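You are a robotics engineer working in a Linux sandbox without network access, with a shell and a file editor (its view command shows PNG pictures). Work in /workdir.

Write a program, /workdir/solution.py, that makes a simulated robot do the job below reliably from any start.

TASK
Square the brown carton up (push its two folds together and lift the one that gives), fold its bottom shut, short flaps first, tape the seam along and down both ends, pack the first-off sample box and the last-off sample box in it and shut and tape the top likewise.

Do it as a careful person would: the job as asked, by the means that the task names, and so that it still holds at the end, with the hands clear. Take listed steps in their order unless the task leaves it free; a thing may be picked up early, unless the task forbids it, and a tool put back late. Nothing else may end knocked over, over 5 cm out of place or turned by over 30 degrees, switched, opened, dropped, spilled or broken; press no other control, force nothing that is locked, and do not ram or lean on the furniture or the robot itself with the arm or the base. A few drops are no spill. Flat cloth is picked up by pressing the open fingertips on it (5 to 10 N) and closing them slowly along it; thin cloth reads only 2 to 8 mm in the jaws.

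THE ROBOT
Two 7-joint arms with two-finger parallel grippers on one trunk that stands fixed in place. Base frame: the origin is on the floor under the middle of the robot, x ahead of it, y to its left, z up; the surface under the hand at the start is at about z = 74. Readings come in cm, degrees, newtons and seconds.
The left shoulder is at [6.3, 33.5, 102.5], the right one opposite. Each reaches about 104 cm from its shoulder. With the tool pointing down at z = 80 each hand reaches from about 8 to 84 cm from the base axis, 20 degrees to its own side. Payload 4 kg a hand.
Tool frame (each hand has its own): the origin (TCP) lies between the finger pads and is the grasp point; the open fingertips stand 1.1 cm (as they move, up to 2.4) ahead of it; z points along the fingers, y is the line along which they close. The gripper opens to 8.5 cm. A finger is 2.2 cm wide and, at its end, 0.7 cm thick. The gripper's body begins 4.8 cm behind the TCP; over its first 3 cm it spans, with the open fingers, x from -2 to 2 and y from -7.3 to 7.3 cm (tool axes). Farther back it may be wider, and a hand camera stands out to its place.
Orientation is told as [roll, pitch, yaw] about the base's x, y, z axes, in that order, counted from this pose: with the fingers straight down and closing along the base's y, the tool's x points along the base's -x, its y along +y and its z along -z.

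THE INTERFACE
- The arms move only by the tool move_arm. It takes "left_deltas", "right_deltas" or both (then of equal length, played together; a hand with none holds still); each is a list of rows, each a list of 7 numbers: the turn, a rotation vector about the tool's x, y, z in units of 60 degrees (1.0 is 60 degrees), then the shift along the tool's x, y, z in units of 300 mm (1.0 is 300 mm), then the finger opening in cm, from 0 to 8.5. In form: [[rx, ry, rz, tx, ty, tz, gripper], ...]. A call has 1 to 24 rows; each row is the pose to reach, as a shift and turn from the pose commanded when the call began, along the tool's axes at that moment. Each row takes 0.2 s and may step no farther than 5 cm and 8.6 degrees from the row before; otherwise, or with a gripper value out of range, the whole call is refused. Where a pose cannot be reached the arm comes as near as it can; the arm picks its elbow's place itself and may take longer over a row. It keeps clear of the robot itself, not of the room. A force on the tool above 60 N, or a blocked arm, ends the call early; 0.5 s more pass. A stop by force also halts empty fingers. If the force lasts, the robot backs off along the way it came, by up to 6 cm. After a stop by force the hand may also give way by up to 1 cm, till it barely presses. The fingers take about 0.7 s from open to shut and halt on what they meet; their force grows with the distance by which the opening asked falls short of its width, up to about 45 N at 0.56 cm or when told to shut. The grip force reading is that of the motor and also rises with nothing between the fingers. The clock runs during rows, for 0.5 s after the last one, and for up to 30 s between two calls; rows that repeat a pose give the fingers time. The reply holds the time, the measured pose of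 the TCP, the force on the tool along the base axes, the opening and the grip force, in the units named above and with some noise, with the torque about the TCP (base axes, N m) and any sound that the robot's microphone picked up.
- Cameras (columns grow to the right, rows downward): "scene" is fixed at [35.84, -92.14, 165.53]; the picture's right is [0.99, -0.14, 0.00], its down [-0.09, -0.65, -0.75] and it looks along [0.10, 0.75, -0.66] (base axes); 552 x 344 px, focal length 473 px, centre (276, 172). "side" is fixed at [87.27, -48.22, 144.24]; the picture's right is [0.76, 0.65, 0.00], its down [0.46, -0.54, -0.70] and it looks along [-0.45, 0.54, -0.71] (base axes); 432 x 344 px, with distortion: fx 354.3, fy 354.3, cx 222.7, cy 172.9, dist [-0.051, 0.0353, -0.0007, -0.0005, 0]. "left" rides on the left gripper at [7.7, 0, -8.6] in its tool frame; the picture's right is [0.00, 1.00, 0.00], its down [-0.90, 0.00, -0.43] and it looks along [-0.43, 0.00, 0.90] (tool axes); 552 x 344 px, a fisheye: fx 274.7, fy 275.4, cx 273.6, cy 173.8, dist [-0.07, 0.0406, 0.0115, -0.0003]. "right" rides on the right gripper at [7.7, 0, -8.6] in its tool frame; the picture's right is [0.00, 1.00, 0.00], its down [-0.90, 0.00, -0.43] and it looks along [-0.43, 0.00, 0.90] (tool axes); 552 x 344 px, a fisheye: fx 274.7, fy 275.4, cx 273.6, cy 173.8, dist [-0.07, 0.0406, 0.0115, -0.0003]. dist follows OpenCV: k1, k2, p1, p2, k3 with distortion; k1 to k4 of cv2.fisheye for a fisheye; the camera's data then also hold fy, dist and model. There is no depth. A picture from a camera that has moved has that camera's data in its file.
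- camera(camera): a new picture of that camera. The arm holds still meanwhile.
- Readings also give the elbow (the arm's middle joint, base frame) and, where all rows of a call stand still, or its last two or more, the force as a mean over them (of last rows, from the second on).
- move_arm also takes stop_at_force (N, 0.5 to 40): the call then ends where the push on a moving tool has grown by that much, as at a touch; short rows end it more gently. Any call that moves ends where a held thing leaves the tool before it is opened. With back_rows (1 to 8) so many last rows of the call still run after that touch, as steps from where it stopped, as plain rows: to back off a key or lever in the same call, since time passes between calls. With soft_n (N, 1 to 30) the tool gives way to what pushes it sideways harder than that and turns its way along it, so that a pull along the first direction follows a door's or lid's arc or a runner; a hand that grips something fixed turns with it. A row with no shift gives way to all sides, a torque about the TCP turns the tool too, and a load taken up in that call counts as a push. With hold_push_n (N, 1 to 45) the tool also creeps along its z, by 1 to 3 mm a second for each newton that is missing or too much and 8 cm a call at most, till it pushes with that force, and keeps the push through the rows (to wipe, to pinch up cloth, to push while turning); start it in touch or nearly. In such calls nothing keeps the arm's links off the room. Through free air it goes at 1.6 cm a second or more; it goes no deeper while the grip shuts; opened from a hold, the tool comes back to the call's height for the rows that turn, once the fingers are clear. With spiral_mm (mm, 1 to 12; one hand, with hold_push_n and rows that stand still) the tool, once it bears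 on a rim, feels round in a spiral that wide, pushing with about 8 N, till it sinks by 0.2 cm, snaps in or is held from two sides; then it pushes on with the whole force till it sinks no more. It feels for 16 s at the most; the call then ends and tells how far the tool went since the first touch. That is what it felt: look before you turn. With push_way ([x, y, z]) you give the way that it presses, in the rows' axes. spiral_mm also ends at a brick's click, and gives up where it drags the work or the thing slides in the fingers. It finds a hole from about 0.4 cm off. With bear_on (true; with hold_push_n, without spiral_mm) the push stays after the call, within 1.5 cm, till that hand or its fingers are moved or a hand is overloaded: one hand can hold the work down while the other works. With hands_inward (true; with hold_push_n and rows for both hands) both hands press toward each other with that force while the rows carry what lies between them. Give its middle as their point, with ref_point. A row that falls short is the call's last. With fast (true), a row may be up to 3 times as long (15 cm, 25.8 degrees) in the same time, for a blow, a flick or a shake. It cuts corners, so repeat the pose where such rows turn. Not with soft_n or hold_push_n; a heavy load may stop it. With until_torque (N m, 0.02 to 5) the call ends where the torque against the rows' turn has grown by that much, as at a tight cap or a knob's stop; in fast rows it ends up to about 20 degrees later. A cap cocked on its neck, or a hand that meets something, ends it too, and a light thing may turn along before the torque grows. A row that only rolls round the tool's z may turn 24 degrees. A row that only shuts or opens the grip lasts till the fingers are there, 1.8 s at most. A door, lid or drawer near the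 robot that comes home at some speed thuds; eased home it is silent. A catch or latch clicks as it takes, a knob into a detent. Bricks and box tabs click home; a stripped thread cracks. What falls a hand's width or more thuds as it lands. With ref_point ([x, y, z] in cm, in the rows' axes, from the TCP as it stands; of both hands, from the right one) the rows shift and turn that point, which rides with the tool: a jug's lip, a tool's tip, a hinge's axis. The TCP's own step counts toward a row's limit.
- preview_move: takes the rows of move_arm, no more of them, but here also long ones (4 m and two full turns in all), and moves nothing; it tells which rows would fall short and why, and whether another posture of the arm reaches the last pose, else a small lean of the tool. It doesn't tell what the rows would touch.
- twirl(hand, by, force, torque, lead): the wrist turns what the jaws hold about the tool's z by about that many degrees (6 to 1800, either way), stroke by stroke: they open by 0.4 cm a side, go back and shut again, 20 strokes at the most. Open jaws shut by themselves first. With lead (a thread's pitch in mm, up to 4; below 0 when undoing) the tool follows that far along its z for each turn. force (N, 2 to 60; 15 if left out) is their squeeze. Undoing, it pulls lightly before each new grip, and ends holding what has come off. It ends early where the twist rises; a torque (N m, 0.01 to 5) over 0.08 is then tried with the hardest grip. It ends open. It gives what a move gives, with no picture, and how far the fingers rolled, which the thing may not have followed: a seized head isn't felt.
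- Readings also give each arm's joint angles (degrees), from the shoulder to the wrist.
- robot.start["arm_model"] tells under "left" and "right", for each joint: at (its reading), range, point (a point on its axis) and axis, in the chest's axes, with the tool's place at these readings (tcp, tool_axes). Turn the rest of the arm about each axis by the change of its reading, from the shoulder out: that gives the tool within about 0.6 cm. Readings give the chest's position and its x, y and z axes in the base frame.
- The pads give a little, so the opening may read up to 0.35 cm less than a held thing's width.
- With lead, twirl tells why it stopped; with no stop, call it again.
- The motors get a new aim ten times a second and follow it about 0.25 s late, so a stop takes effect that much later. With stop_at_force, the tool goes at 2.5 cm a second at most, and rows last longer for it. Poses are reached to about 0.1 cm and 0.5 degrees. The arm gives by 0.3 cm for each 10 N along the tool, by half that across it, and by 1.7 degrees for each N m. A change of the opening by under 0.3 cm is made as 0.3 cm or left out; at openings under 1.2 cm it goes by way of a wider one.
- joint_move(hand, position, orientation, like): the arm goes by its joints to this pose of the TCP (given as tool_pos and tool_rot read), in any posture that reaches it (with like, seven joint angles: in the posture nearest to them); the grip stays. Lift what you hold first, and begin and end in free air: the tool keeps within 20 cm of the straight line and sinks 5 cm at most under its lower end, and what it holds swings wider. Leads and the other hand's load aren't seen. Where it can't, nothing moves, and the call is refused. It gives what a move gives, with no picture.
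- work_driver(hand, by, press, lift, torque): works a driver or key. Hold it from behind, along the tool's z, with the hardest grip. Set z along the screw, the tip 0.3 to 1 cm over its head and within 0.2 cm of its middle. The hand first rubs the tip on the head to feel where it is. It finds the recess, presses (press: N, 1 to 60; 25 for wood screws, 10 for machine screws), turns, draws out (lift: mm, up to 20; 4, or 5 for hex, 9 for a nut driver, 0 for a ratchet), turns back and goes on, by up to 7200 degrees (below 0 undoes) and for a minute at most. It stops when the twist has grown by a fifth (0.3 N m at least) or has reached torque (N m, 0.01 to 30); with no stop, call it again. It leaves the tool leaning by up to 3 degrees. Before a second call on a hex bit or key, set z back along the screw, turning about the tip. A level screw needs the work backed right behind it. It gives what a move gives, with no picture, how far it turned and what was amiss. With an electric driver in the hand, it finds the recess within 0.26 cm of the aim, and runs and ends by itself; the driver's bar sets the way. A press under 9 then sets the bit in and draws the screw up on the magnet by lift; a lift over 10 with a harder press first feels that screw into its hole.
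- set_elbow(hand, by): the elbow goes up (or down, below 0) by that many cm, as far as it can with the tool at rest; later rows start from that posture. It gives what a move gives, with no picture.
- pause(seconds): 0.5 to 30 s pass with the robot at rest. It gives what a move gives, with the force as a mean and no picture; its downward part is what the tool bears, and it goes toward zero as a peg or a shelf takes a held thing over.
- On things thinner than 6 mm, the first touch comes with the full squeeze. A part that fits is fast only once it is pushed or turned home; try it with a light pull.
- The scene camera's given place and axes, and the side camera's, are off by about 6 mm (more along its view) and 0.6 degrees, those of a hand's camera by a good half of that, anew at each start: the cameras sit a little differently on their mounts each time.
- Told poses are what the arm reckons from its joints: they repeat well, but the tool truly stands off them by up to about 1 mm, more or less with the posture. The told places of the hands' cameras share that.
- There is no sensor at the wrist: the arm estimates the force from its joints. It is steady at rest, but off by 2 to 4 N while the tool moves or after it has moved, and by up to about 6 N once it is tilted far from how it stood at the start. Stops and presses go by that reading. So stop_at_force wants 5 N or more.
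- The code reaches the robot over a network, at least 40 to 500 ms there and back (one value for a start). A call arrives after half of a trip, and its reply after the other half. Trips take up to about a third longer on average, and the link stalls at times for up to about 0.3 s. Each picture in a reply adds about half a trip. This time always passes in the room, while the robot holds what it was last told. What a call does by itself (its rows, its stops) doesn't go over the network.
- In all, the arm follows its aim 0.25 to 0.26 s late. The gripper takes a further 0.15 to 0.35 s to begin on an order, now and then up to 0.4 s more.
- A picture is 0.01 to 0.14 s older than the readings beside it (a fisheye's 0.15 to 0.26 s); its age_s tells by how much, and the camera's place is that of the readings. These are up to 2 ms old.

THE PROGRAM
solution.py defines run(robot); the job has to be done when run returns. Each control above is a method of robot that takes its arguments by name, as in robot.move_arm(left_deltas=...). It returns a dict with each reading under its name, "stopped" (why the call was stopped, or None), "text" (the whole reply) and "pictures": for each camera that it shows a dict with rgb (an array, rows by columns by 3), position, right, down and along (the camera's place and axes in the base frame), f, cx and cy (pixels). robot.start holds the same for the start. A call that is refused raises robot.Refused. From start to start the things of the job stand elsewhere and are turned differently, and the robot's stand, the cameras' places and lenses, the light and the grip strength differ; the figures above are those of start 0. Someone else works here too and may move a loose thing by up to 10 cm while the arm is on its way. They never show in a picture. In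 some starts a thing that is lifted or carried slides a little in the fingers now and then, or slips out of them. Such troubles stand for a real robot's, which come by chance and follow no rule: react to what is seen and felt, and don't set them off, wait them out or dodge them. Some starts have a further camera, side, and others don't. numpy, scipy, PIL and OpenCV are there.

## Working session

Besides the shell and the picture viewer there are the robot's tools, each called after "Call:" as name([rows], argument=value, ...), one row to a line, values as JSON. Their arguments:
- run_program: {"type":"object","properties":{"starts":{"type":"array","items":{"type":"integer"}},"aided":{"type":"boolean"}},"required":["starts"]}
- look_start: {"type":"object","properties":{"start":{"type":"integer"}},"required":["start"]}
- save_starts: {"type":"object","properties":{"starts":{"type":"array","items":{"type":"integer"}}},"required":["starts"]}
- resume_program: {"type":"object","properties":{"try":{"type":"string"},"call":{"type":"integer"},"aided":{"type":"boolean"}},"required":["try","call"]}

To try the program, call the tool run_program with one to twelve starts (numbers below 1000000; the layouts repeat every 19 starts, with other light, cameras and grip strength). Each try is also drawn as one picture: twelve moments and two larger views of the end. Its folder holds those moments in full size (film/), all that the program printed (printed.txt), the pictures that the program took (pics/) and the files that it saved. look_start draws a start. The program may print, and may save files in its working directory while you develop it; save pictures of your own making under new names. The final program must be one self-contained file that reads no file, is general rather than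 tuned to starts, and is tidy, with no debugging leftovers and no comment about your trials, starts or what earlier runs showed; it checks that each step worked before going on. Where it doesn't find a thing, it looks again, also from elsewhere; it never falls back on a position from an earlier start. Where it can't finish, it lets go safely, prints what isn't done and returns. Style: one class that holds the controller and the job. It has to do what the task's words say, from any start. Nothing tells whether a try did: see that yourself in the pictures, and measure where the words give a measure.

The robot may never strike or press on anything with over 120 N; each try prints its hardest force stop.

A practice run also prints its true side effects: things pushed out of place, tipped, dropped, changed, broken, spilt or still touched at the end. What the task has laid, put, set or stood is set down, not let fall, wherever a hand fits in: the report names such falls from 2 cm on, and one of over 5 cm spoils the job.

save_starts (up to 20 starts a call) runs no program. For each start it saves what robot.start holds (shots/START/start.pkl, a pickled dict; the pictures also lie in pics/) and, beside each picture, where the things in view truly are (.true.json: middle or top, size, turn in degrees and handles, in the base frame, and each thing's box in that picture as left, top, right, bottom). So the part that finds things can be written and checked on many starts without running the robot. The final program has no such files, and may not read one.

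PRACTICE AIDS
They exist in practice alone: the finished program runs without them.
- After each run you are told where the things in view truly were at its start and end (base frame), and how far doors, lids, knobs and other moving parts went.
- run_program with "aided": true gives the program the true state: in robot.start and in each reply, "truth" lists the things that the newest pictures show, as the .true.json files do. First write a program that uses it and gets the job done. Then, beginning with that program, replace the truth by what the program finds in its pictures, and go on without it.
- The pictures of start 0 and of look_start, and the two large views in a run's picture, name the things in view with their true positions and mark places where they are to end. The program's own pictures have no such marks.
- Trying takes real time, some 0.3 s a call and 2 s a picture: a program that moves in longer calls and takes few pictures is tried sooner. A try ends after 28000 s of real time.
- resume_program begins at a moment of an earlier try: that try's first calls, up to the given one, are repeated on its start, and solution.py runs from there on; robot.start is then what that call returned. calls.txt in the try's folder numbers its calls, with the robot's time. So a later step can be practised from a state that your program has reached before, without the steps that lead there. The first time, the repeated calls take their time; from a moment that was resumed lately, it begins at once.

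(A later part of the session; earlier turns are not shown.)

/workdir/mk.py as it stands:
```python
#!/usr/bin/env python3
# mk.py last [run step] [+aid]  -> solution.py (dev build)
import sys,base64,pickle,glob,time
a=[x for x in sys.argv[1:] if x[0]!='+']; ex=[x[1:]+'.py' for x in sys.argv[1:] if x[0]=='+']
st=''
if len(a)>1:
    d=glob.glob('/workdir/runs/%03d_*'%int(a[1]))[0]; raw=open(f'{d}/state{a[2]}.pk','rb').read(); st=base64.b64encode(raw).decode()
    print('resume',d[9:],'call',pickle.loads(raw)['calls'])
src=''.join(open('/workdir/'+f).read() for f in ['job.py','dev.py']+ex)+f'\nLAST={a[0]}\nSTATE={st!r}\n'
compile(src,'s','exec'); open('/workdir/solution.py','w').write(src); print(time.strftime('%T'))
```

```bash
cd /workdir && ls && wc -l job.py dev.py aid.py mk.py && cat job.py
```

```text
aid.py
base.py
cam.py
dev.py
e1.py
e10.py
e2.py
e3.py
e4.py
e5.py
e6.py
e7.py
e8.py
e9.py
job.py
kin.py
last.sh
lay.py
mk.py
mk.sh
mont.py
off.py
p.py
pics
runs
shots
show.sh
solution.py
start0
t1.py
t2.py
t3.py
t4.py
t5.py
t6.py
t7.py
t8.py
t9.py
v
  674 job.py
   71 dev.py
   18 aid.py
   10 mk.py
  773 total
"""Erect a carton, tape its bottom, pack two sample boxes in it and tape its top.

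Lengths are in cm and angles in degrees, in the robot's base frame. A tool pose is
(position, axes, opening). On the carton, u runs along the seam towards the right
hand's end and n = Z x u runs across it.
"""
import re

import cv2
import numpy as np
from scipy.optimize import minimize
from scipy.spatial.transform import Rotation

X, Y, Z = np.eye(3)
HANDS = ('left', 'right')
SIDE = {'left': -1, 'right': 1}
TABLE = 74.0

# The carton: half lengths between its creases, flap length and card thickness.
LONG, WIDE, TALL, FLAP, CARD = 10.0, 7.0, 5.05, 7.0, 0.35
# Height of the middle of its body when it lies on a long wall, stands on its open
# top flaps or stands on its shut bottom.
MIDDLE = {'lying': WIDE + CARD, 'inverted': TALL + FLAP + 0.05, 'upright': TALL + 0.2}
BOX = np.array([6.8, 3.6, 6.8])
NAMES = {'green': 'first-off sample box', 'blue': 'last-off sample box'}

# The tape gun as it lies, from its middle: along the handle, to the left and up.
GUN_HEIGHT = 2.9
GUN_GRIP = np.array([-4.2, -1.76, 0.8])
GUN_ROLLER = np.array([14.15, -5.05, 0.0])


def sin(deg):
    return np.sin(np.radians(deg))


def cos(deg):
    return np.cos(np.radians(deg))


def unit(v):
    return np.asarray(v, float) / np.linalg.norm(v)


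def rot(axis, deg):
    return Rotation.from_rotvec(unit(axis) * np.radians(deg)).as_matrix()


def rotvec(matrix):
    return np.degrees(Rotation.from_matrix(matrix).as_rotvec())


def heading(start, end):
    """The turn about the vertical from one direction to another."""
    return np.degrees(np.arctan2(np.cross(start, end)[2], start @ end))


def blend(start, end, part):
    return start @ Rotation.from_rotvec(np.radians(rotvec(start.T @ end)) * part).as_matrix()


def axes(fingers, camera):
    """Tool axes with the fingers along one direction and the camera towards another."""
    z = unit(fingers)
    y = unit(np.cross(z, camera))
    return np.column_stack([np.cross(y, z), y, z])


def tips_at(point, tool, gap):
    """The pose that puts the point midway between the fingertips at a given place."""
    lead = np.interp(gap, [0, 2.5, 5, 7, 8.5], [2.4, 2.35, 2.08, 1.6, 1.1])
    return point - lead * tool[:, 2], tool, gap


def shifted(pose, by):
    return (pose[0] + by, *pose[1:])


#VISION_FUNCTIONS
class Job:
    """The controller of both arms, and the job that it does with them."""

    def __init__(self, robot):
        self.robot = robot
        self.now = robot.start
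        self.arms = self.arm_models()
        self.aim = {hand: (*self.pose(hand), 8.5) for hand in HANDS}
        self.heard = ''
        self.stance, self.at, self.u = 'flat', None, -Y
        self.flaps = {'bottom': [0, 0, 0], 'top': [0, 0, 0]}
        self.boxes = {}
        self.gun = None
        self.fold_spot = self.tape_spot = None
        self.parking = []

    # ---- The arms' geometry ----

    def arm_models(self):
        start = self.robot.start
        chest, origin = np.array(start['chest axes']).T, np.array(start['chest position'])
        return {hand: dict(at=np.array(model['at']), range=np.array(model['range']),
                           points=np.array(model['point']) @ chest.T + origin,
                           axes=np.array([chest @ unit(axis) for axis in model['axis']]),
                           tcp=chest @ model['tcp'] + origin,
                           tool=chest @ np.array(model['tool_axes']).T)
                for hand, model in start['arm_model'].items() if hand in HANDS}

    def forward(self, hand, joints):
        """The tool's position and axes, and the joints' points and axes, at these angles."""
        arm = self.arms[hand]
        turns = Rotation.from_rotvec(arm['axes'] * np.radians(joints - arm['at'])[:, None])
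        total, shift, points, ways = np.eye(3), np.zeros(3), [], []
        for turn, point, axis in zip(turns.as_matrix(), arm['points'], arm['axes']):
            points.append(total @ point + shift)
            ways.append(total @ axis)
            shift = shift + total @ (point - turn @ point)
            total = total @ turn
        return total @ arm['tcp'] + shift, total @ arm['tool'], np.array(points), np.array(ways)

    def leeway(self, hand, path):
        """How far the joints stay from their ends along a path; below 0 if it is out of reach."""
        low, high = self.arms[hand]['range'].T
        joints, least = np.array(self.now[hand + '_joint angles']), 90.0
        for goal, tool, _ in self.rows(self.aim[hand], path, 10, 25):
            for count in range(16):
                tcp, now, points, ways = self.forward(hand, joints)
                error = np.r_[(goal - tcp) / 30, np.radians(rotvec(tool @ now.T))]
                if count > 7 and np.linalg.norm(error) < 2e-3:
                    break
                jacobian = np.vstack([np.cross(ways, tcp - points).T / 30, ways.T])
                inverse = jacobian.T @ np.linalg.inv(jacobian @ jacobian.T + 1e-3 * np.eye(6))
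                change = inverse @ error
                if count < 7:
                    crowding = ((2 * joints - low - high) / (high - low)) ** 5
                    elbow_up = np.cross(ways, points[3] - points)[:, 2] * (np.arange(7) < 3) / 80
                    change += 0.08 * (np.eye(7) - inverse @ jacobian) @ (elbow_up - crowding)
                change *= min(1, 0.4 / (abs(change).max() + 1e-9))
                joints = np.clip(joints + np.degrees(change), low, high)
            miss = np.linalg.norm(error)
            room = min((joints - low).min(), (high - joints).min())
            least = min(least, room if miss < 0.01 else -100 * miss)
        return least

    # ---- Moving ----

    def pose(self, hand):
        turn = Rotation.from_euler('xyz', self.now[hand + '_tool_rot'], degrees=True)
        return np.array(self.now[hand + '_tool_pos']), turn.as_matrix() * [-1, 1, -1]

    def force(self, hand):
        return np.array(self.now[hand + '_contact_force'])

    def resync(self, hand):
        self.aim[hand] = (*self.pose(hand), self.aim[hand][2])

    @staticmethod
    def row_count(start, end, step, turn):
        return max(1, int(np.ceil(max(np.linalg.norm(end[0] - start[0]) / step,
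                                      np.linalg.norm(rotvec(start[1].T @ end[1])) / turn) - 1e-6)))

    def rows(self, start, path, step, turn, counts=None):
        """A path cut into rows of no more than a step and a turn each."""
        rows = []
        for index, end in enumerate(path):
            count = counts[index] if counts else self.row_count(start, end, step, turn)
            rows += [(start[0] + (end[0] - start[0]) * part, blend(start[1], end[1], part), end[2])
                     for part in np.arange(1, count + 1) / count]
            start = end
        return rows

    def go(self, step=4.0, turn=8.0, hold=0, guard=None, **paths):
        """Moves one hand or both through poses, in step. False if a force stopped them."""
        paths = {hand: path if isinstance(path, list) else [path] for hand, path in paths.items()}
        length = max(map(len, paths.values()))
        paths = {hand: path + path[-1:] * (length + hold - len(path))
                 for hand, path in paths.items()}
        while True:
            counts = [max(self.row_count(([self.aim[hand]] + path)[index], path[index], step, turn)
                          for hand, path in paths.items())
                      for index in range(len(next(iter(paths.values()))))]
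            if not counts:
                return True
            paths = {hand: self.rows(self.aim[hand], path, step, turn, counts)
                     for hand, path in paths.items()}
            done = self.play({hand: rows[:24] for hand, rows in paths.items()}, guard)
            if done is None:
                return False
            paths = {hand: rows[done:] for hand, rows in paths.items()}

    def play(self, paths, guard):
        """One call of move_arm. Gives the number of rows done, or None after a stop by force."""
        order = {'stop_at_force': guard} if guard else {}
        for hand, rows in paths.items():
            origin, frame, _ = self.aim[hand]
            order[hand + '_deltas'] = [
                np.r_[rotvec(frame.T @ tool) / 60, frame.T @ (point - origin) / 30, gap].tolist()
                for point, tool, gap in rows]
        self.now = self.robot.move_arm(**order)
        text, stopped = self.now['text'], self.now['stopped']
        self.heard += ' '.join(re.findall(r'heard:.*', text))
        done = len(next(iter(paths.values())))
        if stopped and re.search(r'row \d+', stopped):
            done = min(done, int(re.search(r'row (\d+)', stopped).group(1)))
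        for hand, rows in paths.items():
            self.aim[hand] = rows[done - 1]
            if stopped or hand + ' hand out of reach' in text:
                self.resync(hand)
        return None if stopped and 'left the tool' not in stopped else done

    def swing_path(self, hand, goal, long_way):
        """Straight to a pose, with the wrist twisting the short or the long way round."""
        start, frame, _ = self.aim[hand]
        normal = np.cross(frame[:, 2], goal[1][:, 2])
        tilt = np.degrees(np.arctan2(np.linalg.norm(normal), frame[:, 2] @ goal[1][:, 2]))
        normal = normal if tilt > 0.01 else X
        twist = heading(X, (rot(normal, tilt) @ frame).T @ goal[1][:, 0])
        twist -= long_way * 360 * np.sign(twist)
        count = 1 + int(max(np.linalg.norm(goal[0] - start) / 4.5, np.hypot(tilt, twist) / 8.3))
        return [(start + (goal[0] - start) * part,
                 rot(normal, tilt * part) @ frame @ rot(Z, twist * part), goal[2])
                for part in np.arange(1, count + 1) / count]

    def best_swing(self, hand, path):
        """The leeway and the rows of the better swing to the first pose of a path."""
        options = []
        for long_way in (False, True):
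            rows = self.swing_path(hand, path[0], long_way)
            leeway = min(self.leeway(hand, rows[2::3] + path), 12)
            options.append((leeway - len(rows) / 20, rows))
            if leeway == 12:
                break
        return max(options, key=lambda option: option[0])

    def swing(self, **paths):
        """Through free air to the first pose of each path, so that the rest of it is in reach."""
        rows = {hand: self.best_swing(hand, path if isinstance(path, list) else [path])[1]
                for hand, path in paths.items()}
        if not self.go(step=4.8, turn=8.5, **rows):
            raise RuntimeError('a hand met something on its way')

    def either_way(self, hand, path):
        """The path, or the same with the gripper turned half round, whichever the arm does best."""
        turned = [(point, tool * [-1, -1, 1], gap) for point, tool, gap in path]
        return max(path, turned, key=lambda option: self.best_swing(hand, option)[0])

    def set_gap(self, hand, gap, hold=3):
        self.go(hold=hold, **{hand: (*self.aim[hand][:2], gap)})

    def rise(self, height, hands=HANDS):
        """Straight up to a height above the table."""
        low = {hand: TABLE + height - self.aim[hand][0][2] for hand in hands}
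        low = {hand: shifted(self.aim[hand], by * Z) for hand, by in low.items() if by > 0.5}
        if low:
            self.go(**low)

    def pause(self, seconds):
        self.now = self.robot.pause(seconds=seconds)

    def picture(self, hand):
        return self.robot.camera(camera=hand)['pictures'][hand]

    #VISION_METHODS
    # ---- The carton's frame ----

    @property
    def n(self):
        return np.cross(Z, self.u)

    @property
    def middle(self):
        return self.at + MIDDLE[self.stance] * Z

    @property
    def rim(self):
        """The middle of the plane of the upper creases."""
        return self.middle + TALL * Z

    def view_carton(self):
        """Pictures of the carton from above its two ends."""
        height = {'flat': 30, 'lying': 32, 'inverted': 36, 'upright': 33}[self.stance]
        over = np.array([np.clip(self.at[0], 38, 46), np.clip(self.at[1], -12, 8), TABLE + height])
        self.rise(height - 9)
        self.swing(**{hand: (over - SIDE[hand] * 14 * Y, axes(-Z, -SIDE[hand] * Y), 8.5)
                      for hand in HANDS})
        self.pause(0.5)
        for hand in HANDS:
            self.resync(hand)
        return [self.picture(hand) for hand in HANDS]

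    def stand_by(self, hand):
        self.swing(**{hand: (np.array([42, -SIDE[hand] * 33, TABLE + 31]),
                             axes(-Z, -SIDE[hand] * Y), 8.5)})

    # ---- The sample boxes ----

    def box_pose(self, at, along, height, gap):
        """Over a box that stands at a place; at height 0 the pads lie on its broad faces."""
        return at + (BOX[2] - 1.3 + height) * Z, axes(-Z, along), gap

    def take_box(self, colour, then):
        """Grips a box with the left hand. then(along) gives the poses that are to follow."""
        for _ in range(4):
            at, along = self.boxes[colour]
            options = [[self.box_pose(at, way, 14, 5.8), self.box_pose(at, way, 0, 5.8)]
                       + then(way) for way in (along, -along)]
            path = max(options, key=lambda option: self.best_swing('left', option)[0])
            self.rise(20, ['left'])
            self.swing(left=path)
            at, along = self.find_box(colour)
            along = along * np.sign(along @ path[0][1][:, 0])
            if np.linalg.norm((at - path[0][0])[:2]) > 3:
                continue
            self.go(left=self.box_pose(at, along, 5.5, 5.8))
            if self.go(left=self.box_pose(at, along, 0, 5.8), step=1.5):
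                self.set_gap('left', BOX[1] + 0.4, 1)
                self.set_gap('left', BOX[1] - 0.3)
                if self.holds_box():
                    return along
            self.set_gap('left', 5.8)
        raise RuntimeError(f'the {NAMES[colour]} could not be gripped')

    def holds_box(self):
        return self.now['left_finger_gap'] > BOX[1] - 0.2

    def park_boxes(self):
        """Sets the boxes down at the left, out of the way of the work."""
        for colour in sorted(self.boxes, key=lambda colour: -self.boxes[colour][0][1]):
            at = self.boxes[colour][0]
            spot = min(self.parking, key=lambda spot: np.linalg.norm(spot - at))
            self.parking = [other for other in self.parking if other is not spot]
            way = lambda along: X if along @ X > -0.3 else -X
            along = self.take_box(colour, lambda along: [self.box_pose(spot, way(along), 0, 3)])
            gap = self.aim['left'][2]
< truncated lines 380-410 >
... = self.at, self.u, heading(self.u, -Y)
            if np.linalg.norm(goal - at) < 2 and abs(twist) < 5:
                return

            def pose(hand, part, height):
                way = SIDE[hand] * rot(Z, twist * part ** 1.5) @ u
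                point = at + (goal - at) * part + 12 * way + height * Z
                return tips_at(point, axes(-Z, way), 8.0)

            paths = {hand: self.either_way(hand, [pose(hand, 0, 12), pose(hand, 0, 2.5)] + [
                pose(hand, part, 0.45) for part in np.linspace(0, 1, 9)] + [pose(hand, 1, 4)])
                for hand in HANDS}
            self.swing(**paths)
            self.go(**{hand: path[1] for hand, path in paths.items()})
            self.go(**{hand: path[2] for hand, path in paths.items()}, step=0.6, hold=1)
            self.go(**{hand: path[3:] for hand, path in paths.items()}, step=1.5, turn=4)
            self.at, self.u = goal, -Y
        raise RuntimeError('the flat carton does not slide to the work spot')

    def square(self):
        """Pushes the two folds together, lifts the right one and sets the creases past square."""
        u, base = self.u, self.at - WIDE * self.u

        def finger(side, lean, along, height):
            """Both fingertips' inner edges at a place; lean is outwards."""
            tool = axes(-Z * cos(lean) - side * u * sin(lean), side * u)
            edge = base + along * u + (height + max(0, -2.2 * tool[2, 0])) * Z
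            return tips_at(edge + 1.1 * tool[:, 0], tool, 5.0)

        def left(along, height, lean=7):
            return finger(-1, lean, along, height)

        def right(along, height, lean=-6):
            return finger(1, lean, along, height)

        def arc(angle, out, down, lean):
            return right(LONG + 2 * WIDE * cos(angle) + out, 2 * WIDE * sin(angle) + 0.3 - down, lean)

        slant = u * cos(20) - Z * sin(20)
        fork = axes(-u * sin(20) - Z * cos(20), self.n)

        def over_fold(along, height):
            """The outer pad lies on the right wall and the inner fingertip on the upper one."""
            return tips_at(base + along * u + height * Z - 2.25 * slant, fork, 4.5)

        def on_fold(angle, press=0.0, out=0.0):
            along = LONG + 2 * WIDE * cos(angle) - 0.3 + max(0, -1.5 * cos(angle) / sin(angle))
            return over_fold(along + out, 2 * WIDE * sin(angle) - 0.76 - press)

        self.swing(left=[left(-12, 14), left(-11, 0)], right=[right(25.5, 14), right(25.5, 0)])
        self.go(left=left(-12, 2), right=right(25.5, 2))
        self.go(left=[left(-12, -0.05), left(-9.6, -0.05)],
                right=[right(25.5, 0.15), right(23.5, 0.15)], step=1)
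        self.go(left=[left(-9.4, -0.05), left(-7.3, -0.05)],
                right=[right(23.3, 2), right(21.2, 2)], step=0.3, hold=2)
        self.go(left=left(-9.4, 0.05), right=right(23, 3), step=0.5)
        self.go(left=[left(-9.4, 0.05)] * 4 + [left(-9.9, 0.15, 30)],
                right=[arc(angle, -0.6, 0.5, -6) for angle in (20, 30, 40, 50)]
                + [arc(angle, 0, 1.5, 0) for angle in (60, 70, 80, 90)], step=1.5)
        self.go(right=[arc(angle, 0.5, 1.5, 0) for angle in (75, 60, 45, 30)]
                + [right(24, 8, 0), right(24, 13, 0)], step=3)
        self.swing(right=[over_fold(24, 13), on_fold(30), on_fold(130)])
        self.go(right=[on_fold(30, 0, 1.5)] + [on_fold(angle) for angle in (30, 45, 60, 75, 90)]
                + [on_fold(90, 0.8)], step=1.5)
        self.go(left=[left(-12, 2, 30), left(-15, 20, 30), left(-28, 22, 20)])
        self.go(right=[on_fold(angle, 0.6) for angle in (100, 110, 120, 127, 132)], step=1)
        self.pause(7)
        self.go(right=[on_fold(angle, -1.5) for angle in (130, 110, 100, 90, 80)]
                + [over_fold(17, 22)], step=2)
        self.stance, self.at = 'lying', base
        self.find_carton()

    # ---- Turning the carton ----

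    def tumble(self, stance, sense, lean, offset):
        """Squeezes the end walls and gives the carton a quarter turn about its length.

        With sense 1 the upper side comes towards the robot. The hands begin leaning that way
        by lean, and hold the walls at offset from their middles.
        """
        u, middle, twist = self.u, self.middle, heading(self.u, -Y)
        before, after = MIDDLE[self.stance], MIDDLE[stance]
        open_end = TALL + FLAP if self.stance == 'lying' and stance == 'inverted' else after

        def pose(hand, part, lift, clear=-0.35):
            up = rot(u, lean) @ Z
            tool = axes(-SIDE[hand] * u * cos(32) - up * sin(32), up)
            edge = offset + SIDE[hand] * (LONG + CARD + clear) * u
            point, _, gap = tips_at(edge - 1.1 * tool[:, 0], tool, 6.0)
            turn = rot(Z, twist * part) @ rot(u, sense * 90 * part)
            height = before * cos(90 * part) + open_end * sin(90 * part) + lift
            centre = self.at + (self.fold_spot - self.at) * part + height * Z
            return centre + turn @ point, turn @ tool, gap

        def both(*poses):
            return {hand: [pose(hand, *args) for args in poses] for hand in HANDS}

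        carry = [(part, 1.5) for part in np.linspace(0, 1, 7)]
        self.swing(**both((0, 9, 5), (0, 0), *carry))
        self.go(**both((0, 0, 2.5), (0, 0, 0.6)), step=3)
        self.go(**both((0, 0)), step=0.3, hold=1)
        self.go(**both(*carry), step=2, turn=6)
        self.go(**both((1, -0.1), (1, -0.1), (1, 0, 0.5), (1, 1, 3)), step=0.8)
        self.go(**both((1, 12, 6)))
        self.stance, self.at, self.u = stance, self.fold_spot, -Y
        self.find_carton()

    def swivel(self, spot, way):
        """Squeezes the end walls from above and moves the carton to a spot, with u along way."""
        at, u, twist, height = self.at, self.u, heading(self.u, way), self.rim[2] - TABLE - 3

        def pose(hand, part, lift, clear=-0.3):
            out = SIDE[hand] * rot(Z, twist * part) @ u
            tool = axes(-Z * cos(4) - out * sin(4), out)
            edge = at + (spot - at) * part + (LONG + CARD + clear) * out + (height + lift) * Z
            return tips_at(edge + 1.1 * tool[:, 0], tool, 6.0)

        def both(*poses):
            return {hand: [pose(hand, *args) for args in poses] for hand in HANDS}

        carry = [(part, 0.5) for part in np.linspace(0, 1, 10)]
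        self.swing(**both((0, 11, 2), (0, 0), *carry[::3]))
        self.go(**both((0, 0, 2), (0, 0, 0.6)), step=3)
        self.go(**both((0, 0)), step=0.3)
        self.go(**both(*carry), turn=6)
        self.go(**both((1, 0), (1, 0), (1, 0, 0.5), (1, 0, 2)), step=1)
        self.go(**both((1, 11, 2)))
        self.at, self.u = spot, way
        self.find_carton()

    def stand_up(self):
        self.tumble('inverted', -1, 20, 1.5 * Z)

    def turn_over(self):
        self.swivel(self.fold_spot, -Y)
        self.tumble('lying', 1, -70, 0 * Z)
        self.tumble('upright', 1, -55, 2 * self.n)

    # ---- Folding the flaps ----

    @property
    def upper(self):
        return 'bottom' if self.stance == 'inverted' else 'top'

    @staticmethod
    def on_flap(crease, out, angle, reach, lean, gap):
        """Fingertips on the outer face of a flap that is folded in by an angle."""
        tool = axes(-Z * cos(lean) - out * sin(lean), out)
        along, normal = Z * cos(angle) - out * sin(angle), out * cos(angle) + Z * sin(angle)
        edge = 1.1 * np.clip(5 * tool[:, 0] @ normal, -1, 1) * tool[:, 0]
        return tips_at(crease + reach * along + CARD * normal + edge, tool, gap)

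    def fold_short_flaps(self):
        """Folds both short flaps in at once and holds them till their creases have set."""
        def both(*angles):
            return {hand: [self.on_flap(self.rim + SIDE[hand] * LONG * self.u - CARD * Z,
                                        SIDE[hand] * self.u, angle, 4.5, 20, 0.0)
                           for angle in angles] for hand in HANDS}

        deepest = 118 if self.upper == 'bottom' else 111
        self.swing(**{hand: shifted(path[0], 5 * Z) for hand, path in both(-25).items()})
        self.go(**both(-25, 0, 15, 30, 45, 60, 75, 90, 100, deepest), step=1.5)
        self.pause(7)
        self.go(**both(100, 90, 75, 60, 45), step=2)
        self.flaps[self.upper] = [64, 0, 0]
        self.find_carton()

    def fold_long_flaps(self):
        """While the left hand holds the short flaps down, the right one rolls the near long flap
        over them by its edge. The left hand then folds the far one."""
        rim, u, n = self.rim, self.u, self.n
        pinch = axes(-u * sin(62) - Z * cos(62), Z)

        def near(angle, gap=0.0, back=0.0):
            turn = rot(-u, angle)
            grip = 9.6 * u - CARD / 2 * n + 5 * Z - back * pinch[:, 2]
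            return rim - WIDE * n + turn @ grip, turn @ pinch, gap

        def far(angle):
            return self.on_flap(rim + WIDE * n, n, angle, 5, 0, 8.5)

        def above(height, across=2.8):
            return tips_at(rim + across * n + height * Z, axes(-Z, n), 8.5)

        self.swing(left=[above(10), far(0)], right=[shifted(near(0, 3, 6), 4 * Z), near(0), near(72)])
        self.go(left=above(5), right=near(0, 3, 5))
        self.go(left=above(-0.7), step=1.5)
        self.go(right=near(0, 3), step=1.5)
        self.set_gap('right', 0.0)
        self.go(right=[near(angle) for angle in range(10, 51, 10)], turn=5)
        self.go(left=[above(9), above(9, 10.5), far(-15)], step=3)
        self.go(left=[far(angle) for angle in (0, 15, 30, 45, 60, 75, 90, 94)],
                right=[near(angle) for angle in (50, 50, 50, 50, 56, 62, 67, 72)], step=1.5)
        self.pause(8)
        self.go(left=[far(angle) for angle in (75, 60, 45)] + [above(9, 4)],
                right=[near(angle) for angle in (62, 52, 45)], step=2)
        self.set_gap('right', 2.0, 2)
        self.go(right=[near(45, 2, 5), shifted(near(45, 2, 8), 5 * Z)], step=2)
        self.flaps[self.upper] = [87, 40, 52]
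        self.find_carton()

    # ---- Taping ----

    def hold_seam(self):
        """The left fingers close both long flaps and hold them, one on either side of the seam."""
        tool = axes(-Z * cos(15) - self.u * sin(15), self.u)

        def pose(angle, lift=0.0):
            gap = 2 * (WIDE - 5.2 * sin(angle) - CARD * cos(angle))
            height = 5.2 * cos(angle) + CARD * sin(angle) + 0.28 + lift
            return tips_at(self.rim + 3 * self.u + height * Z, tool, gap)

        self.swing(left=[pose(38, 5), pose(90)])
        self.go(left=[pose(angle) for angle in (38, 45, 52, 60, 68, 76, 83, 90)] + [pose(90, -0.8)],
                step=0.5)

    def hold_side(self):
        """The left fingers move out of the gun's way and press the carton to the table."""
        tool = axes(-Z * cos(30) + self.n * sin(30), -self.n)

        def pose(lift, across=-5):
            return tips_at(self.rim + across * self.n + (0.9 + lift) * Z, tool, 8.5)

        self.go(left=shifted(self.aim['left'], 4 * Z), step=1)
        self.go(left=shifted(self.aim['left'], 2 * Z - 8 * self.n))
        self.swing(left=[pose(5, -7), pose(0)])
        self.go(left=pose(1.5))
        self.go(left=pose(-0.4), step=0.4)

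    def gun_grip(self, height, gap):
        at, along = self.gun
        lie = np.column_stack([along, np.cross(Z, along), Z])
        return at + lie @ GUN_GRIP + (GUN_HEIGHT + height) * Z, axes(-Z, along), gap

    def gun_pose(self, along, height, lean, across=0.0):
        """The hand's pose with the gun's roller at a place by the seam and its handle leaning back."""
        down = self.u * sin(lean) - Z * cos(lean)
        lie = np.column_stack([down, np.cross(self.n, down), self.n])
        roller = self.rim + along * self.u + across * self.n + height * Z
        return roller + lie @ (GUN_GRIP - GUN_ROLLER), axes(-self.n, down), 0.0

    def take_gun(self):
        self.swing(right=[self.gun_grip(16, 4.6), self.gun_grip(0, 4.6)])
        self.find_gun()
        self.go(right=self.gun_grip(5, 4.6))
        self.go(right=self.gun_grip(0, 4.6), step=1.5)
        self.set_gap('right', 0.0, 4)
        self.go(right=self.gun_grip(1.5, 0.0), step=0.5)
        self.go(right=self.gun_grip(22, 0.0), step=2.5)
        self.check_gun()

    def gun_between(self):
        """The gun hanging clear of everything, between its place and the carton."""
        _, tool, gap = self.gun_pose(0, 0, -5)
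        return self.at + np.array([2, -22, self.rim[2] - TABLE + 23]), rot(Z, -15) @ tool, gap

    def put_gun_back(self):
        self.go(right=[self.gun_between(), self.gun_grip(22, 0.0), self.gun_grip(2, 0.0)], turn=6, step=3)
        self.go(right=self.gun_grip(-0.05, 0.0), step=0.5, hold=1)
        self.set_gap('right', 4.6)
        self.rise(20, ['right'])

    def tape(self):
        """Runs one strip up the left end, along the seam and down the right end, and cuts it."""
        def stroke(*poses, step=0.6, turn=4):
            return self.go(right=[self.gun_pose(*pose) for pose in poses], step=step, turn=turn)

        self.swivel(self.tape_spot, rot(Z, 210) @ X)
        self.stand_by('right')
        self.hold_seam()
        self.take_gun()
        self.go(right=self.gun_between(), turn=6, step=3)
        stroke((-12, 4, -5, 6), (-13.5, 3, -5), (-13, -5, -5), step=3, turn=6)
        self.check_gun()
        stroke((-11.8, -5, -5), (-10.8, -5, -5), (-10.8, -5, -5), step=0.3)
        self.heard = ''
        stroke((-10.8, 0, -5), (-10.6, 0.7, -5), (-10, 1.05, -5), (-9, 1.05, -5), (-5, 1.05, -2),
               step=0.5)
        self.hold_side()
        stroke((2, 1.05, 8), (9, 1.05, 8), (10.3, 1.0, 5), (11, 0.6, 0), (11.3, 0, -8),
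               (11.2, -0.6, -18), (11.1, -0.9, -35), (11, -1.2, -54), (11, -5.5, -54))
        stroke((11, -5.5, -46), (11.1, -5.5, -39), turn=3)
        stroke((14, -5.5, -35), (16, 3, -20), step=2)
        self.go(left=shifted(self.aim['left'], 8 * Z - 4 * self.n))
        stroke((14, 4, -5, 12), step=3, turn=6)
        self.put_gun_back()
        self.flaps[self.upper] = [90, 90, 90]
        self.find_carton()

    # ---- The job ----

    def steps(self):
        return [
            ('find the things', self.survey),
            ('move the boxes out of the way', self.park_boxes),
            ('slide the carton to the work spot', self.place_flat),
            ('square the carton up', self.square),
            ('stand it on its top flaps', self.stand_up),
            ('fold the short bottom flaps', self.fold_short_flaps),
            ('fold the long bottom flaps', self.fold_long_flaps),
            ('tape the bottom', self.tape),
            ('turn the carton over', self.turn_over),
            ('pack the first-off sample box', lambda: self.pack('green')),
            ('pack the last-off sample box', lambda: self.pack('blue')),
            ('fold the short top flaps', self.fold_short_flaps),
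            ('fold the long top flaps', self.fold_long_flaps),
            ('tape the top', self.tape)]


def run(robot):
    Job(robot).run()
```

```bash
cd /workdir && cat dev.py aid.py mk.py last.sh
```

```text
import pickle, sys, base64, traceback, time
_LOG=[]
def log(*a):
    if not _LOG: _LOG.append(open('log.txt','w'))
    _LOG[0].write(' '.join(map(str,a))+'\n'); _LOG[0].flush()
LOC={'front bottom flap':(0,-5.05,-7),'front top flap':(0,5.05,-7),'back bottom flap':(0,-5.05,7),'back top flap':(0,5.05,7),
 'left bottom flap':(-10,-4.7,0),'left top flap':(-10,4.7,0),'right bottom flap':(10,-4.7,0),'right top flap':(10,4.7,0),'right wall':(10,0,-7),'back wall':(10,0,7),'left wall':(-10,0,7)}
fm=lambda v,n=1:','.join('%.*f'%(n,x) for x in v)
class Spy:
    def __init__(s,robot,job,n):
        s.r=robot; s.job=job; s.n=n; s.start=robot.start; s.Refused=robot.Refused; s.T={}; s.cur={}; s.up(robot.start)
    def up(s,r):
        s.cur={t['name']:t for t in r.get('truth',[])}; s.T.update(s.cur)
    def who(s):
        f=sys._getframe(2); out=[]
        while f:
            n=f.f_code.co_name
            if n not in('play','go','swing','set_gap','rise','pause','picture','stroke','<listcomp>','<dictcomp>','<lambda>'): return '%s:%d'%(n[:12],f.f_lineno)
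            f=f.f_back
    def angs(s):
        T=s.cur; c=T.get('brown carton')
        if not c: return ''
        g=lambda n:('%.0f'%T['brown carton '+n]['now'] if 'brown carton '+n in T else '-')
        w=[T['brown carton '+n]['now'] for n in('right wall','left wall') if 'brown carton '+n in T]+[180-T['brown carton '+n]['now'] for n in('back wall',) if 'brown carton '+n in T]
        return '|C %s y%.0f t%s W%s B%s T%s'%(fm(c['centre']),c['yaw'],c['tilt'],'%.0f'%w[0] if w else '-',*[','.join(g(n+' '+e+' flap') for n in('left','right','front','back')) for e in('bottom','top')])
    def move_arm(s,**k):
        r=s.r.move_arm(**k); s.n+=1; s.up(r); w=s.who()
        hs=[h for h in HANDS if h+'_deltas' in k]
        log(s.n,w,'t%.0f'%r['t'],*['|%s %s F%s g%.2f'%(h[0],fm(r[h+'_tool_pos']),fm(r[h+'_contact_force'],0),r[h+'_finger_gap']) for h in hs],s.angs())
        ex=[l for l in r['text'].split('\n') if l and not l.startswith(('t:','stops so far','left_','right_','chest','left joints allow','right joints allow'))]
        if ex: log('   >>',s.n,w,' / '.join(ex)[:260])
        for h in hs:
            q=np.array(r[h+'_joint angles']); lim=s.job.arms[h]['range']
            if min((q-lim[:,0]).min(),(lim[:,1]-q).min())<3: log('   !q',s.n,w,h,fm(q,0))
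        return r
    def pause(s,**k):
        r=s.r.pause(**k); s.n+=1; s.up(r); return r
    def camera(s,camera):
        r=s.r.camera(camera=camera); s.n+=1; s.up(r); j=s.job; p=dict(r['pictures'][camera])
        p['rgb']=cv2.imencode('.png',p['rgb'])[1]
        pickle.dump(dict(pic=p,truth=dict(s.T),seen=list(s.cur),who=s.who(),hand=camera,now={k:v for k,v in r.items() if k not in('pictures','truth')},state=j.state()),open('p%03d_%s.pkl'%(s.n,camera),'wb'))
        return r
class Dev(Job):
    def __init__(s,robot):
        st=pickle.loads(base64.b64decode(STATE)) if STATE else None
        s.saved=st; spy=Spy(robot,s,st['calls'] if st else 0); Job.__init__(s,spy)
        if st: s.__dict__.update(st['state']); spy.T={**st['T'],**spy.T}
    def arm_models(s): return s.saved['state']['arms'] if s.saved else Job.arm_models(s)
    def state(s): return {k:v for k,v in s.__dict__.items() if k not in('robot','now','saved')}
    def true_carton(s):
        T=s.robot.cur if len(s.robot.cur)>8 else s.robot.T; c=T['brown carton']; u=rot(Z,c['yaw'])@X
        if s.stance=='flat': return np.array([*c['centre'][:2],TABLE])+7*u,u
        A=[];P=[]
        for n,l in LOC.items():
            if 'brown carton '+n in T: A.append(l); P.append(T['brown carton '+n]['pivot'])
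        A=np.array(A,float); P=np.array(P); M=Rotation.align_vectors(P-P.mean(0),A-A.mean(0))[0].as_matrix(); o=P.mean(0)-M@A.mean(0)
        log('   #carton',s.stance,fm(o,2),'u',fm(M[:,0],2),'top',fm(M[:,1],2),'thought',fm(s.at),fm(s.u,2))
        assert abs(o[2]-TABLE-MIDDLE[s.stance])<1.2
        return np.array([*o[:2],TABLE]),u*np.sign(u@s.u)
    def true_thing(s,n):
        t=s.robot.T[n]; log('   #'+n,t['centre'],t['yaw'],t['tilt'],n in s.robot.cur); return np.array([*t['centre'][:2],TABLE]),rot(Z,t['yaw'])@X
    def run(s):
        steps=s.steps()
        try:
            for i in range(s.saved['step'] if s.saved else 0,min(len(steps),LAST+1)):
                pickle.dump(dict(step=i,calls=s.robot.n,state=s.state(),T=s.robot.T),open('state%d.pk'%i,'wb'))
                log('==',i,steps[i][0],'call',s.robot.n,time.strftime('%T')); steps[i][1]()
            pickle.dump(dict(step=i+1,calls=s.robot.n,state=s.state(),T=s.robot.T),open('state%d.pk'%(i+1),'wb')); log('== end call',s.robot.n)
        except Exception: log('== FAIL',traceback.format_exc()[-700:])
def run(robot): Dev(robot).run()

def _survey(s):
    for x in (40,52):
        s.swing(left=(np.array([x,14,109.]),axes(-Z,-X),8.5),right=(np.array([x,-30,109.]),axes(-Z,-X),8.5)); s.pause(.5)
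        for h in HANDS: s.picture(h)
    s.at,s.u=s.true_carton(); s.gun=s.true_thing('red tape gun')
    for c,n in NAMES.items(): s.boxes[c]=s.true_thing(n)
    at,a=s.true_thing('leaflet'); P=[at+k*a-9.65*np.cross(Z,a) for k in np.linspace(-21,21,22)]
    edge=min(p[0] for p in P if -28<p[1]<16)
    s.fold_spot=np.array([np.clip(edge-13,41,44),0,TABLE]); s.tape_spot=np.array([np.clip(edge-17,38,43),0,TABLE])
    s.parking=[s.fold_spot+[k,28,0] for k in(-10,10)]; log('   #edge',edge)
def _find_carton(s): s.view_carton(); s.at,s.u=s.true_carton()
def _find_box(s,c): s.pause(.5); s.picture('left'); s.boxes[c]=s.true_thing(NAMES[c]); return s.boxes[c]
def _find_gun(s): s.pause(.5); s.picture('right'); s.gun=s.true_thing('red tape gun')
def _check_gun(s):
    s.picture('right'); t=s.robot.T['red tape gun']; p,R=s.pose('right')
    log('   #held',fm(R.T@(t['centre']-p)),fm(R.T@(t['handles'][0]-p)),s.now['right_grasp_force'])
Dev.survey=_survey; Dev.find_carton=_find_carton; Dev.find_box=_find_box; Dev.find_gun=_find_gun; Dev.check_gun=_check_gun
#!/usr/bin/env python3
# mk.py last [run step] [+aid]  -> solution.py (dev build)
import sys,base64,pickle,glob,time
a=[x for x in sys.argv[1:] if x[0]!='+']; ex=[x[1:]+'.py' for x in sys.argv[1:] if x[0]=='+']
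st=''
if len(a)>1:
    d=glob.glob('/workdir/runs/%03d_*'%int(a[1]))[0]; raw=open(f'{d}/state{a[2]}.pk','rb').read(); st=base64.b64encode(raw).decode()
    print('resume',d[9:],'call',pickle.loads(raw)['calls'])
src=''.join(open('/workdir/'+f).read() for f in ['job.py','dev.py']+ex)+f'\nLAST={a[0]}\nSTATE={st!r}\n'
compile(src,'s','exec'); open('/workdir/solution.py','w').write(src); print(time.strftime('%T'))
ls -d /workdir/runs/*/ | tail -1
```

```bash
cd /workdir && sed -n 305,350p job.py; tail -3 solution.py
```

```text
                       + then(way) for way in (along, -along)]
            path = max(options, key=lambda option: self.best_swing('left', option)[0])
            self.rise(20, ['left'])
            self.swing(left=path)
            at, along = self.find_box(colour)
            along = along * np.sign(along @ path[0][1][:, 0])
            if np.linalg.norm((at - path[0][0])[:2]) > 3:
                continue
            self.go(left=self.box_pose(at, along, 5.5, 5.8))
            if self.go(left=self.box_pose(at, along, 0, 5.8), step=1.5):
                self.set_gap('left', BOX[1] + 0.4, 1)
                self.set_gap('left', BOX[1] - 0.3)
                if self.holds_box():
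                    return along
            self.set_gap('left', 5.8)
        raise RuntimeError(f'the {NAMES[colour]} could not be gripped')

    def holds_box(self):
        return self.now['left_finger_gap'] > BOX[1] - 0.2

    def park_boxes(self):
        """Sets the boxes down at the left, out of the way of the work."""
        for colour in sorted(self.boxes, key=lambda colour: -self.boxes[colour][0][1]):
            at = self.boxes[colour][0]
            spot = min(self.parking, key=lambda spot: np.linalg.norm(spot - at))
            self.parking = [other for other in self.parking if other is not spot]
            way = lambda along: X if along @ X > -0.3 else -X
            along = self.take_box(colour, lambda along: [self.box_pose(spot, way(along), 0, 3)])
            gap = self.aim['left'][2]
            self.go(left=shifted(self.aim['left'], 8.5 * Z), step=3)
            self.swing(left=self.box_pose(spot, way(along), 8.5, gap))
            self.go(left=self.box_pose(spot, way(along), 1, gap), step=3)
            self.go(left=self.box_pose(spot, way(along), -0.1, gap), step=0.5)
            self.set_gap('left', 5.8)
            self.boxes[colour] = spot, X
            self.rise(20, ['left'])

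    def pack(self, colour):
        """Stands a box in one end of the carton, with the hand's camera over the other end."""
        end = -1 if colour == 'green' else 1
        spot, way = self.at + 4.2 * end * self.u + 2 * CARD * Z, -end * self.u
        self.stand_by('right')
        self.take_box(colour, lambda along: [])
        gap = self.aim['left'][2]
        self.go(left=shifted(self.aim['left'], 20 * Z), step=3)
        self.swing(left=[self.box_pose(spot, way, 19.3, gap), self.box_pose(spot, way, 0, gap)])

LAST=13
STATE=''
```

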